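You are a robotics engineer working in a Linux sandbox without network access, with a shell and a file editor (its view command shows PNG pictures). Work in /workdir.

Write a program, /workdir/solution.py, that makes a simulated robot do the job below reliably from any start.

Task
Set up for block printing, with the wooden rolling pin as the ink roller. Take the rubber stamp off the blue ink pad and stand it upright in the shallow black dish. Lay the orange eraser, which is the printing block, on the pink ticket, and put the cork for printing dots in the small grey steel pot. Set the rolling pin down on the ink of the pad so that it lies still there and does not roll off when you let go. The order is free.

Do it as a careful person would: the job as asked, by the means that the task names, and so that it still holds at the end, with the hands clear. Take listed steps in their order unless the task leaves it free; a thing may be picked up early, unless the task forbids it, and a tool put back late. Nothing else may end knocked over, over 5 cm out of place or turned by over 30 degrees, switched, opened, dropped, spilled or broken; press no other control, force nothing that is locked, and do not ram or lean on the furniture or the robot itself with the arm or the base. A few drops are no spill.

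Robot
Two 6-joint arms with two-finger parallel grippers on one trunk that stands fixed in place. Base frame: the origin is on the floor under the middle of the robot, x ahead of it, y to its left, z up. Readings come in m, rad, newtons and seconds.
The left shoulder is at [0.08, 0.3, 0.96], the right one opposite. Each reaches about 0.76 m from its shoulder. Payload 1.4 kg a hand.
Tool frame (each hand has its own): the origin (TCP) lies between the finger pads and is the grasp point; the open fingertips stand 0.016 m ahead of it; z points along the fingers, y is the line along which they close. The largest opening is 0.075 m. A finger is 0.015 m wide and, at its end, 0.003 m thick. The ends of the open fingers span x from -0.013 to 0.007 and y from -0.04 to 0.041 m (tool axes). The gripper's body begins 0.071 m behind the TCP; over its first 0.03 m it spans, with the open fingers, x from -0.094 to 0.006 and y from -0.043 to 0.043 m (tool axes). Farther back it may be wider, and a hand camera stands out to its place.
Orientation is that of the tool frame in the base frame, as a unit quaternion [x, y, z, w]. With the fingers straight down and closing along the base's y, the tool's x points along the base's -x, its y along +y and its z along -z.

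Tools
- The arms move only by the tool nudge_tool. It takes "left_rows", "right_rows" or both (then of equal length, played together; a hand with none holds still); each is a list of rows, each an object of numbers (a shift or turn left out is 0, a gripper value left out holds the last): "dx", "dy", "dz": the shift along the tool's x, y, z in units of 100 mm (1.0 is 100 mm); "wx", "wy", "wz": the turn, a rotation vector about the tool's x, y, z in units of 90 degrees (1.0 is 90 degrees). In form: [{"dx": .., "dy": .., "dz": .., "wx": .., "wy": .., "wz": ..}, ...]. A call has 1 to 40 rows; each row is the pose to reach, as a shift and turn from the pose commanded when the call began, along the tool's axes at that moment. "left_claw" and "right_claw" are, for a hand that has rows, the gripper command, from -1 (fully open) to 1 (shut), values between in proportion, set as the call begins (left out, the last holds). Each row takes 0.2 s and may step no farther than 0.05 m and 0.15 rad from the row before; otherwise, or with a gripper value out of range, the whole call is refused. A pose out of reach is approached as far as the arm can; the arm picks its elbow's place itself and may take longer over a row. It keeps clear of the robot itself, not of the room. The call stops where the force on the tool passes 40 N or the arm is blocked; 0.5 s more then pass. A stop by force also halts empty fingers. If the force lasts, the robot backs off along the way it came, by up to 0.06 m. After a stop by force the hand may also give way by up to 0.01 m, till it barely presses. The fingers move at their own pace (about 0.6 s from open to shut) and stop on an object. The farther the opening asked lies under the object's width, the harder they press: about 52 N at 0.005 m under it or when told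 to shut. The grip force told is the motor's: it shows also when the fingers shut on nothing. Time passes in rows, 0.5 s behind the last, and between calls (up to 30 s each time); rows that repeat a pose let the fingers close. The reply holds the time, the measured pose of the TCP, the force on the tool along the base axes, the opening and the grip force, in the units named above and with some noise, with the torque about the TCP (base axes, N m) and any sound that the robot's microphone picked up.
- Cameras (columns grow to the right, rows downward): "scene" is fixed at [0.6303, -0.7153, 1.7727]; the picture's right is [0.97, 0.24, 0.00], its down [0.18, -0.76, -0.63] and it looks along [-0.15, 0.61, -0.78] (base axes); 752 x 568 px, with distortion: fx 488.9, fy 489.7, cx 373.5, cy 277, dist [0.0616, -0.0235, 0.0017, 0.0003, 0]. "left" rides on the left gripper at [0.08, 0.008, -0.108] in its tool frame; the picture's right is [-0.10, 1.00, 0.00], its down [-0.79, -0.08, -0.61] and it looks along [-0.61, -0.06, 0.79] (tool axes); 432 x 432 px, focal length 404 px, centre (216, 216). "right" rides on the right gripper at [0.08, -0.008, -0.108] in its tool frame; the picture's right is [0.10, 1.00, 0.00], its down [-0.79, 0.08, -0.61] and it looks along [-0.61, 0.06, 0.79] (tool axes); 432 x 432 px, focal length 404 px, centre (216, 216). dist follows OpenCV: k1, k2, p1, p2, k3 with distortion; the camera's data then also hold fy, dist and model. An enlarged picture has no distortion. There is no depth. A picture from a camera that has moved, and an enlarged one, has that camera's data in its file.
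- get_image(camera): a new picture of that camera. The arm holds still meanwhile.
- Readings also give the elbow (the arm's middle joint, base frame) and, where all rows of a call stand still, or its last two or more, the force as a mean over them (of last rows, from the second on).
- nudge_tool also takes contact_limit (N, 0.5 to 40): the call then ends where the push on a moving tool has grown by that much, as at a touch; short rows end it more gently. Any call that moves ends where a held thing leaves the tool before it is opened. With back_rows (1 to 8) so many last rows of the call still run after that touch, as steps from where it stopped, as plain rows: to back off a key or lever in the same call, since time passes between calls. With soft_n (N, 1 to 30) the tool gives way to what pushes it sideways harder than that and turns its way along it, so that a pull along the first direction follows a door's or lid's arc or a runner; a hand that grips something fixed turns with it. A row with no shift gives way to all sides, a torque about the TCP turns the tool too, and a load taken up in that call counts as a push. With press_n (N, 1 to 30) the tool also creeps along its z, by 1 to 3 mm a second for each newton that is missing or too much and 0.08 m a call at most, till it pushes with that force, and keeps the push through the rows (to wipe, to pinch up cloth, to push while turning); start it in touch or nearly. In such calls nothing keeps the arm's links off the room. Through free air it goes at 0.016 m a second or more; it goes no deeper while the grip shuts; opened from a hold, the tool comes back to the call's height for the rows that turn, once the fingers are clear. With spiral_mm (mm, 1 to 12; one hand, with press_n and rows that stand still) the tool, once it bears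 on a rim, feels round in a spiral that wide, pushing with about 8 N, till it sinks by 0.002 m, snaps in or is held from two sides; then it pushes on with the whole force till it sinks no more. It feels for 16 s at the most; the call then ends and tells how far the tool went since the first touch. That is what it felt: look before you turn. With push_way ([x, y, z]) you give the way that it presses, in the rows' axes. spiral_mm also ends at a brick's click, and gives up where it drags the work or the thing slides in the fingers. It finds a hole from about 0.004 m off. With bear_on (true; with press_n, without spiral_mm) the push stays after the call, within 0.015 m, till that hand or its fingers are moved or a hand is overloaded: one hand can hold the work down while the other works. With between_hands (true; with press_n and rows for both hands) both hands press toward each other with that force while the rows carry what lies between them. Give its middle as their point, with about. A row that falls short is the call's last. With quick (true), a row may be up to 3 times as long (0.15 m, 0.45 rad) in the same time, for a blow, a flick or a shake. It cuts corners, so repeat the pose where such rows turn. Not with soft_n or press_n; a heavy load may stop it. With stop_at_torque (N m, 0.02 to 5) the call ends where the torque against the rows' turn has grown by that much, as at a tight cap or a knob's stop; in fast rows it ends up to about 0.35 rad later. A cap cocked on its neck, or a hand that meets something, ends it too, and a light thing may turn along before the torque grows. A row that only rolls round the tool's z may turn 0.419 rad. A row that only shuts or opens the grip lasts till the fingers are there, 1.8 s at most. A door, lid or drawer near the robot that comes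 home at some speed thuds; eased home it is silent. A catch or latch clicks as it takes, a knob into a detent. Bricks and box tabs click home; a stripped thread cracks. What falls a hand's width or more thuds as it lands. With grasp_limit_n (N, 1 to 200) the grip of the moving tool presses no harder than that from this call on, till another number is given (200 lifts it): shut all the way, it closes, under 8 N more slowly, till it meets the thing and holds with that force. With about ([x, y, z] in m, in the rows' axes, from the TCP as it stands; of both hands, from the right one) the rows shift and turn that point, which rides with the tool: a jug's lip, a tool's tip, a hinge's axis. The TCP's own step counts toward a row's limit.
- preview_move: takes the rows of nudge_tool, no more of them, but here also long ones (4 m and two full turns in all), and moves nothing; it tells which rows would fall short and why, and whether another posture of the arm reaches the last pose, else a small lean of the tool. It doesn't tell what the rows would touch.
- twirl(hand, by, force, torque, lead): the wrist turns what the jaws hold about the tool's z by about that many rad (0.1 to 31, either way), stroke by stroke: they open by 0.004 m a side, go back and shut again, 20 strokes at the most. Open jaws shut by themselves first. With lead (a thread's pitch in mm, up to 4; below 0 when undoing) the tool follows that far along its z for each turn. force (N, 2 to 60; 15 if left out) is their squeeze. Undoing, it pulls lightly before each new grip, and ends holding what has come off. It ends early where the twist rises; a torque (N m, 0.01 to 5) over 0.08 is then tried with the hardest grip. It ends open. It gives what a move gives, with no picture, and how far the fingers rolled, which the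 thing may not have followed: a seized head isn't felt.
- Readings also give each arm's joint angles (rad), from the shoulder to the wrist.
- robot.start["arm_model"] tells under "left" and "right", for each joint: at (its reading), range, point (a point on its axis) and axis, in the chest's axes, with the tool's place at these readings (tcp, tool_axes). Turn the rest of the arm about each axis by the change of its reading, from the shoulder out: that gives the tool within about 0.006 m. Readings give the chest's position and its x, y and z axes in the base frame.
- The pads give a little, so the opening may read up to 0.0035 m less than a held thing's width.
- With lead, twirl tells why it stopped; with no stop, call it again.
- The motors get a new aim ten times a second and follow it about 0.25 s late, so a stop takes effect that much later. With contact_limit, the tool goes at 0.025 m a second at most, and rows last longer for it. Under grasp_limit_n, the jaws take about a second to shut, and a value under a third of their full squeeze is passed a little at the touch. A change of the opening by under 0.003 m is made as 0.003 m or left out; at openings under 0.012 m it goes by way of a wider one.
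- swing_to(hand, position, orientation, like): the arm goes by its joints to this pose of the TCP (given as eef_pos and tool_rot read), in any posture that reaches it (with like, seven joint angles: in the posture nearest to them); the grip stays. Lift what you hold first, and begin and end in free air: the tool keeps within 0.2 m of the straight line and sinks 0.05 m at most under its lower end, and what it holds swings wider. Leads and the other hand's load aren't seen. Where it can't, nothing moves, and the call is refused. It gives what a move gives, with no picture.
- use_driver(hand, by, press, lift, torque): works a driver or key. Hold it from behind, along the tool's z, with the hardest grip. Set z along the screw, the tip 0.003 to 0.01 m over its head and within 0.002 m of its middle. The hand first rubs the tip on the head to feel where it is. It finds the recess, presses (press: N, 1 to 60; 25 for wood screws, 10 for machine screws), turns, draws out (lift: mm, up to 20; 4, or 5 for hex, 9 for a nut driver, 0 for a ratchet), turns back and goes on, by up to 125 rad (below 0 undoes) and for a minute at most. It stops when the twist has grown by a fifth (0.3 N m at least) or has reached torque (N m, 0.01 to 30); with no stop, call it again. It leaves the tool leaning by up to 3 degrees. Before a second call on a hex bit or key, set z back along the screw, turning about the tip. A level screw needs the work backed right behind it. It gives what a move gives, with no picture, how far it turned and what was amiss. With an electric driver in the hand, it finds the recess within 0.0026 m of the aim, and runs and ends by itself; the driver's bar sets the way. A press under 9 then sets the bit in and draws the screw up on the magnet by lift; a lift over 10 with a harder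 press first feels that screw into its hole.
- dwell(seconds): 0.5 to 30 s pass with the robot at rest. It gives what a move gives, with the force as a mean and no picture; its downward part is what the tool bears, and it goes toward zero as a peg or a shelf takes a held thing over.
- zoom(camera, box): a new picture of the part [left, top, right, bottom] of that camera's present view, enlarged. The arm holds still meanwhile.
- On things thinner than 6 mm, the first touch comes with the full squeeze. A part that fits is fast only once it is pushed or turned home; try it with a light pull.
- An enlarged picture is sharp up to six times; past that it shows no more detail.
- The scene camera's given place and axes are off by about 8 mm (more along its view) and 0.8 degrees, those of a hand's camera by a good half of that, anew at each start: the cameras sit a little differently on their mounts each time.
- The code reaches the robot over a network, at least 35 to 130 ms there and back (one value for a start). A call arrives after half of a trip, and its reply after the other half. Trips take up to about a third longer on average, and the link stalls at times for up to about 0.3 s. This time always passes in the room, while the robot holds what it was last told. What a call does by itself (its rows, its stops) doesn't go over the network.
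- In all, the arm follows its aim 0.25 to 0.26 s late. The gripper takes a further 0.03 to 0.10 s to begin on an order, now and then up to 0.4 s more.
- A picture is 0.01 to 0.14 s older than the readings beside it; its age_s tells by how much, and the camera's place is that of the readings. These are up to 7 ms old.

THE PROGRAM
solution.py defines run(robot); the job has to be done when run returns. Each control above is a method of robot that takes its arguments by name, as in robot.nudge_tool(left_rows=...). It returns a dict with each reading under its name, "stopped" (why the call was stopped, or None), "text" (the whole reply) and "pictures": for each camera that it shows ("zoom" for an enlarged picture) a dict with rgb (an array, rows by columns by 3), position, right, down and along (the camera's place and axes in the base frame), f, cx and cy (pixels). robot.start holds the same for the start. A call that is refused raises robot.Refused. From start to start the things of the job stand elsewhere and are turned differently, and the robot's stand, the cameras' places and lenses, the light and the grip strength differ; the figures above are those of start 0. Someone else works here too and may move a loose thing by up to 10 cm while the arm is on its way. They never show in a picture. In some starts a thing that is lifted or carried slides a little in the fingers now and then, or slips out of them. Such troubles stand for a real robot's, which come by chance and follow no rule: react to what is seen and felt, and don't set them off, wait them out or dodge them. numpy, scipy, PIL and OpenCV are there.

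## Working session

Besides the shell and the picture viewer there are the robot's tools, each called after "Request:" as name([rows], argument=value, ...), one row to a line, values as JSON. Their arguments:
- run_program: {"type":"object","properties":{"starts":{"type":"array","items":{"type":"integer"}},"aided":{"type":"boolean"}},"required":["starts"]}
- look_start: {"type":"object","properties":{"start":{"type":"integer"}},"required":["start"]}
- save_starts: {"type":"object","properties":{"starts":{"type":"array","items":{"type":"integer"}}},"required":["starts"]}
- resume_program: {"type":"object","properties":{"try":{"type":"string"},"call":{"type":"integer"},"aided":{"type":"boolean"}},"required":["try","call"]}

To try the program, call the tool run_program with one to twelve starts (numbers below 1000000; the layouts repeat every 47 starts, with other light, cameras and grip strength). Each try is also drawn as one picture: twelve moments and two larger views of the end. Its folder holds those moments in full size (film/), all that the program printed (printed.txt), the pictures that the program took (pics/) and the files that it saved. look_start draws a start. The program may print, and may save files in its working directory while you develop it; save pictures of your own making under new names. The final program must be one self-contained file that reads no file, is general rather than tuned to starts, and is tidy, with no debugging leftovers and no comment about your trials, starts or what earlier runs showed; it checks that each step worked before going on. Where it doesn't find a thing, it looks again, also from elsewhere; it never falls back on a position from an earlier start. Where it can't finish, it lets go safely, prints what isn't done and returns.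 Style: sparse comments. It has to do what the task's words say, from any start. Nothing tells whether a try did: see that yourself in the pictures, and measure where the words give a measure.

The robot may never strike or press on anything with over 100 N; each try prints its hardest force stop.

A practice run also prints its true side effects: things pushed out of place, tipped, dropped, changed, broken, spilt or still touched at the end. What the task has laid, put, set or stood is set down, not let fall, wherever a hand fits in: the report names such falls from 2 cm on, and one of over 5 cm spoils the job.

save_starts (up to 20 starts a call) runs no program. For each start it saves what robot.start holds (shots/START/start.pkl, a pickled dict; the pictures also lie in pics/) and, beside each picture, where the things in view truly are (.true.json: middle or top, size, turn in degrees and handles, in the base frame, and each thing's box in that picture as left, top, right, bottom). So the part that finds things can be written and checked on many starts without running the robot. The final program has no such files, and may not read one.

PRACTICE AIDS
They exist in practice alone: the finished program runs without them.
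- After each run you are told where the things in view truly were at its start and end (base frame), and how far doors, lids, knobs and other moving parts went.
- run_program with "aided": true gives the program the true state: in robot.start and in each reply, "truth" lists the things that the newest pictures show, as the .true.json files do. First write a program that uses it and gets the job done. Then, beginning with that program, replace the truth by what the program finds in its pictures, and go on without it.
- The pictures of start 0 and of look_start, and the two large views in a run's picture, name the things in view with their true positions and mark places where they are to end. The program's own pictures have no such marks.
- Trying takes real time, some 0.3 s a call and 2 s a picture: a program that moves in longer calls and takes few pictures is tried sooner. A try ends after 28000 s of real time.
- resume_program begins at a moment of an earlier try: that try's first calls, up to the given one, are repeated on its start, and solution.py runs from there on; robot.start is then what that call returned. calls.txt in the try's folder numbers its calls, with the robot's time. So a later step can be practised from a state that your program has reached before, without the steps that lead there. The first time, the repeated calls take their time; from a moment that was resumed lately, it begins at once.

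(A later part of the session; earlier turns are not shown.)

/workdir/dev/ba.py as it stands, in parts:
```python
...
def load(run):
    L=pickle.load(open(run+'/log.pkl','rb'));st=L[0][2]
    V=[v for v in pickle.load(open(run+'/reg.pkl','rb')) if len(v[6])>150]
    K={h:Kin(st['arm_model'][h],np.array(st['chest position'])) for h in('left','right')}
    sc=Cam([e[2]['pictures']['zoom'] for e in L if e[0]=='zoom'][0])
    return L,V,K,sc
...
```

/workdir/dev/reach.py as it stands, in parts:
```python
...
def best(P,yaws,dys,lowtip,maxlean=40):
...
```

Request:
run_program(starts=[536,537,538,539], aided=false)

```text
start 536: the program ran to its end; ended at 498 s after 264 calls; force stops 0; side effects: none; picture: runs/039_start536/film.png
truly, at the start (base frame, m): rubber stamp middle [0.514, -0.127, 0.963], turned -90.0 degrees; dark dish middle [0.607, -0.306, 0.926], turned 57.0 degrees; eraser middle [0.687, 0.111, 0.916], turned -177.0 degrees; laundry ticket middle [0.614, 0.209, 0.911], turned 116.0 degrees; cork middle [0.561, 0.087, 0.921], turned -78.0 degrees; small steel pot middle [0.433, 0.213, 0.943], turned 50.0 degrees; rolling pin middle [0.425, -0.127, 0.938], turned -90.0 degrees; ink pad top [0.514, -0.127, 0.924], turned -90.0 degrees; ink pad middle [0.55, -0.127, 0.918], turned -90.0 degrees; cupboard door middle [0.427, -0.045, 0.51], turned to 0.0 degrees (shut 0.0, open 94.0)
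truly, at the end (base frame, m): rubber stamp middle [0.612, -0.308, 0.953], turned -70.0 degrees; dark dish middle [0.607, -0.306, 0.926], turned 57.0 degrees; eraser middle [0.627, 0.202, 0.918], turned 153.0 degrees; laundry ticket middle [0.618, 0.209, 0.911], turned 116.0 degrees; cork middle [0.429, 0.207, 0.924], turned -85.0 degrees; small steel pot middle [0.433, 0.213, 0.943], turned 50.0 degrees; rolling pin middle [0.517, -0.128, 0.954], turned -89.0 degrees
truly, parts that move: cupboard door turns from 0 (shut) to 94 (open) degrees: 0 at the start, 0 to 0 on the way, 0 at the end
the eraser has slipped out

start 537: the program ran to its end; ended at 448 s after 230 calls; force stops 0; side effects: none; picture: runs/039_start537/film.png
truly, at the start (base frame, m): rubber stamp middle [0.548, -0.09, 0.963], turned -90.0 degrees; dark dish middle [0.64, -0.288, 0.926], turned 22.0 degrees; eraser middle [0.638, 0.088, 0.916], turned 4.0 degrees; laundry ticket middle [0.629, 0.184, 0.911], turned 173.0 degrees; cork middle [0.592, 0.04, 0.921], turned -123.0 degrees; small steel pot middle [0.417, 0.273, 0.943], turned 106.0 degrees; rolling pin middle [0.428, -0.073, 0.938], turned -97.0 degrees; ink pad top [0.548, -0.09, 0.924], turned -90.0 degrees; ink pad middle [0.584, -0.09, 0.918], turned -90.0 degrees
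truly, at the end (base frame, m): rubber stamp middle [0.641, -0.287, 0.953], turned -119.0 degrees; dark dish middle [0.641, -0.288, 0.926], turned 23.0 degrees; eraser middle [0.629, 0.186, 0.918], turned -1.0 degrees; laundry ticket middle [0.629, 0.184, 0.911], turned 173.0 degrees; cork middle [0.409, 0.28, 0.924], turned -120.0 degrees; small steel pot middle [0.417, 0.273, 0.943], turned 106.0 degrees; rolling pin middle [0.543, -0.089, 0.954], turned -91.0 degrees

start 538: the program ran to its end; ended at 452 s after 236 calls; force stops 0; side effects: none; picture: runs/039_start538/film.png
truly, at the start (base frame, m): rubber stamp middle [0.514, 0.015, 0.963], turned -90.0 degrees; dark dish middle [0.589, -0.173, 0.926], turned -76.0 degrees; eraser middle [0.511, 0.143, 0.916], turned -175.0 degrees; laundry ticket middle [0.621, 0.324, 0.911], turned -85.0 degrees; cork middle [0.602, 0.109, 0.921], turned -30.0 degrees; small steel pot middle [0.459, 0.291, 0.943], turned -66.0 degrees; rolling pin middle [0.425, 0.015, 0.938], turned -90.0 degrees; ink pad top [0.514, 0.015, 0.924], turned -90.0 degrees; ink pad middle [0.55, 0.015, 0.918], turned -90.0 degrees
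truly, at the end (base frame, m): rubber stamp middle [0.59, -0.177, 0.953], turned -90.0 degrees; dark dish middle [0.59, -0.173, 0.926], turned -76.0 degrees; eraser middle [0.624, 0.327, 0.918], turned 165.0 degrees; laundry ticket middle [0.621, 0.324, 0.911], turned -86.0 degrees; cork middle [0.461, 0.28, 0.924], turned -2.0 degrees; small steel pot middle [0.459, 0.291, 0.943], turned -66.0 degrees; rolling pin middle [0.522, 0.016, 0.954], turned -102.0 degrees
truly, parts that move: cupboard door turns from 0 (shut) to 94 (open) degrees: 0 at the start, 0 to 0 on the way, 0 at the end

start 539: the program ran to its end; ended at 463 s after 237 calls; force stops 0; side effects: none; picture: runs/039_start539/film.png
truly, at the start (base frame, m): rubber stamp middle [0.561, -0.09, 0.963], turned -90.0 degrees; dark dish middle [0.614, -0.289, 0.926], turned -104.0 degrees; eraser middle [0.663, 0.085, 0.916], turned -40.0 degrees; laundry ticket middle [0.598, 0.292, 0.911], turned 111.0 degrees; cork middle [0.542, 0.149, 0.921], turned -54.0 degrees; small steel pot middle [0.449, 0.185, 0.943], turned 142.0 degrees; rolling pin middle [0.459, -0.105, 0.938], turned -89.0 degrees; ink pad top [0.561, -0.09, 0.924], turned -90.0 degrees; ink pad middle [0.597, -0.09, 0.918], turned -90.0 degrees
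truly, at the end (base frame, m): rubber stamp middle [0.613, -0.288, 0.953], turned -128.0 degrees; dark dish middle [0.614, -0.289, 0.926], turned -103.0 degrees; eraser middle [0.597, 0.295, 0.918], turned -29.0 degrees; laundry ticket middle [0.598, 0.292, 0.911], turned 111.0 degrees; small steel pot middle [0.449, 0.185, 0.943], turned 142.0 degrees; rolling pin middle [0.554, -0.086, 0.954], turned -105.0 degrees
truly, parts that move: cupboard door turns from 0 (shut) to 94 (open) degrees: 0 at the start, 0 to 0 on the way, 0 at the end
```

```bash
cd /workdir; cat > dev/ends.py <<'PY'
import glob,json,os,cv2,numpy as np
pots={'531':(.424,.229),'533':(.464,.161),'539':(.449,.185)}
ims=[]
for s,p in pots.items():
    d=glob.glob(f'runs/03[89]_start{s}')[0];best=None
    for f in sorted(glob.glob(d+'/pics/*_left.json')+glob.glob(d+'/pics/*_right.json')):
        if int(os.path.basename(f)[:3])<90: continue
        j=json.load(open(f));j=j.get('camera',j) if isinstance(j.get('camera'),dict) else j
        v=np.r_[p,.96]-np.array(j['position']);dist=np.linalg.norm(v);v/=dist
        if v@np.array(j['along'])>.9 and dist>.17 and (best is None or -v[2]>best[0]):best=(-v[2],f)
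    im=cv2.imread(best[1][:-4]+'png');cv2.putText(im,s+' '+os.path.basename(best[1])[:3],(3,20),0,.7,(0,255,255),2);ims.append(im)
cv2.imwrite('dev/s1.png',np.hstack(ims))
ims=[]
for d in sorted(glob.glob('runs/033_*')+glob.glob('runs/03[89]_*')):
    im=cv2.imread(d+'/film.png')[700:1000,205:535].copy();cv2.putText(im,d[-3:],(3,20),0,.7,(0,255,255),2);ims.append(im)
cv2.imwrite('dev/s2.png',np.vstack([np.hstack(ims[i:i+5]) for i in range(0,20,5)]))
PY
python3 dev/ends.py; cat runs/03[389]_*/printed.txt | sort | uniq -c; cmp solution.py runs/039_start539/solution.py && echo "solution.py is the file that was run"
```

```text
      1 something is not where it was
      4 the eraser has slipped out
      1 the pin has slipped out
      1 the stamp has slipped out
solution.py is the file that was run
```

View /workdir/dev/s1.png

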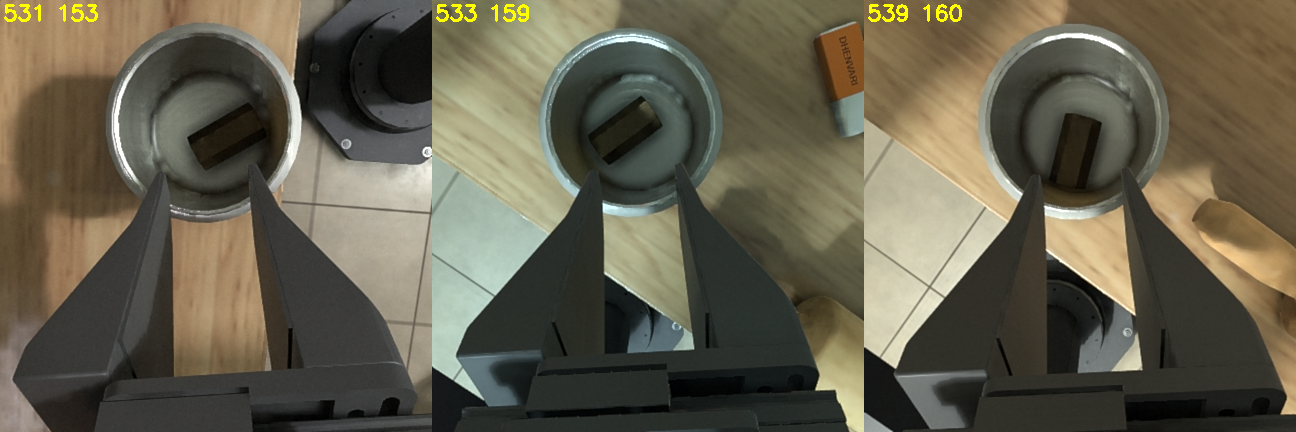

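View /workdir/dev/s2.png

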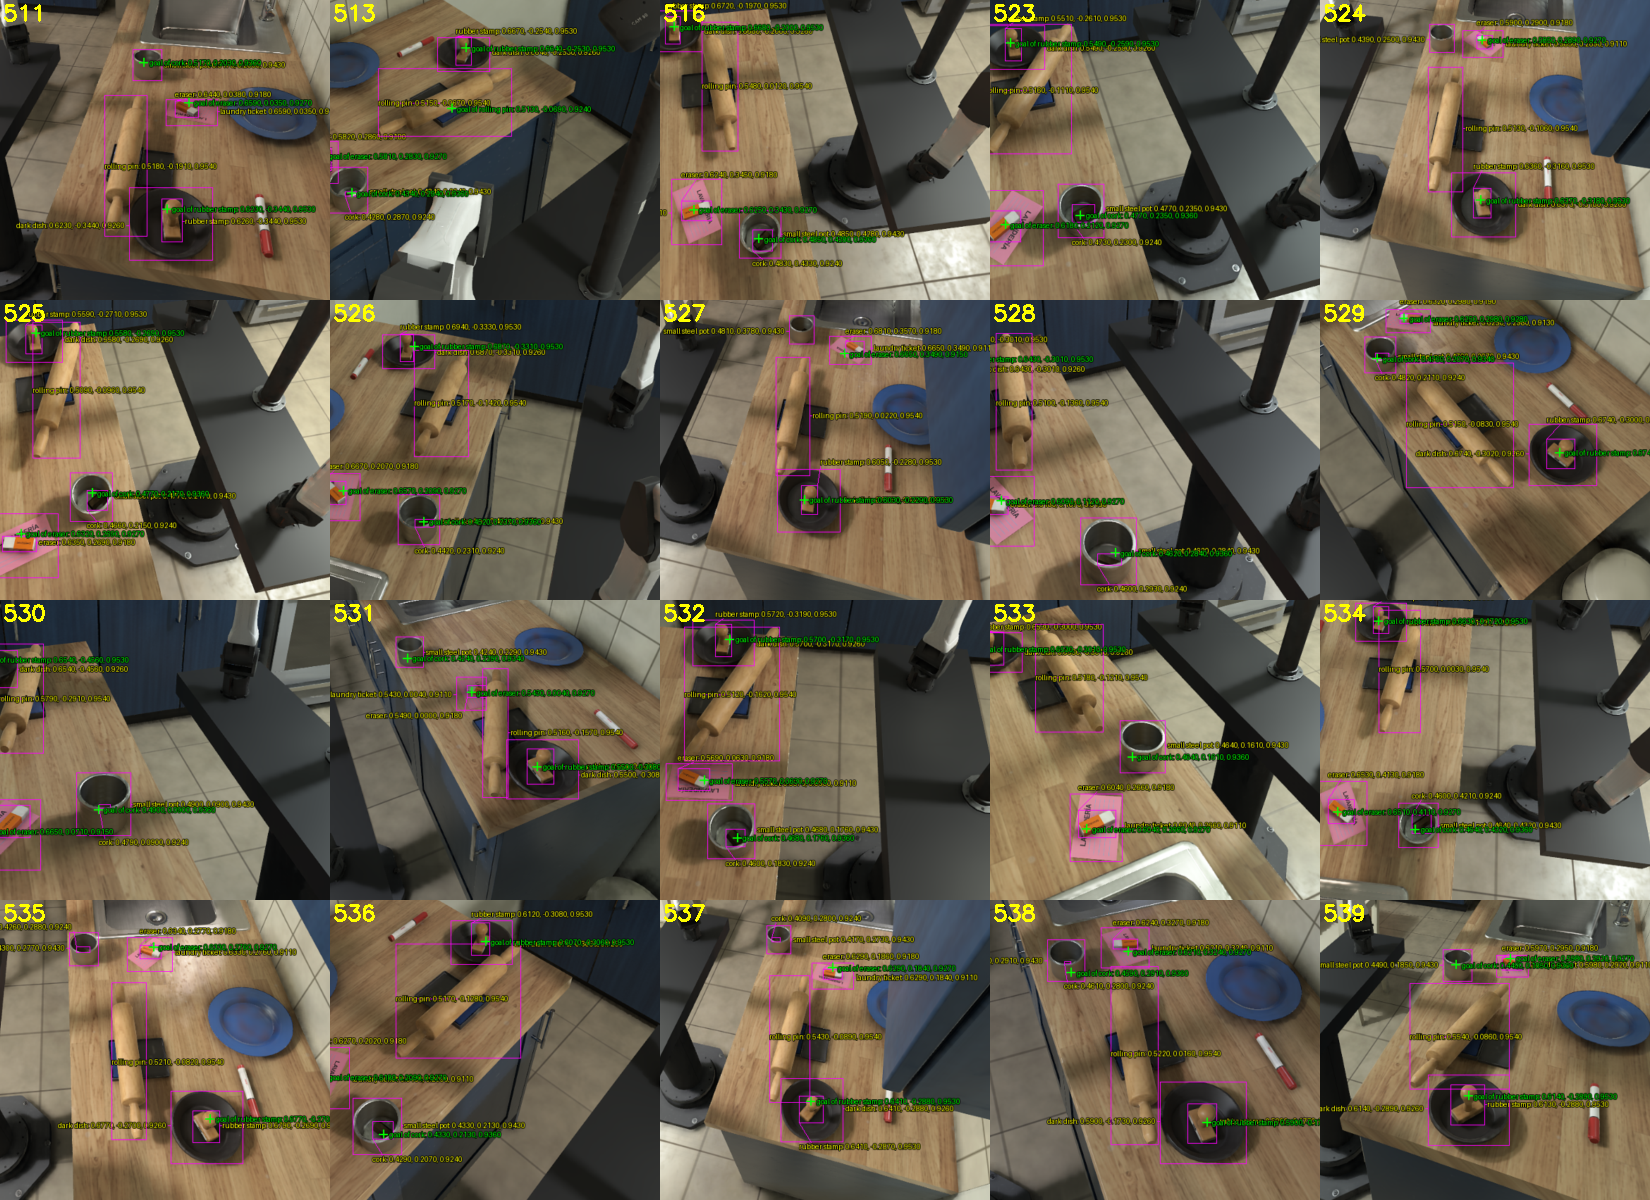

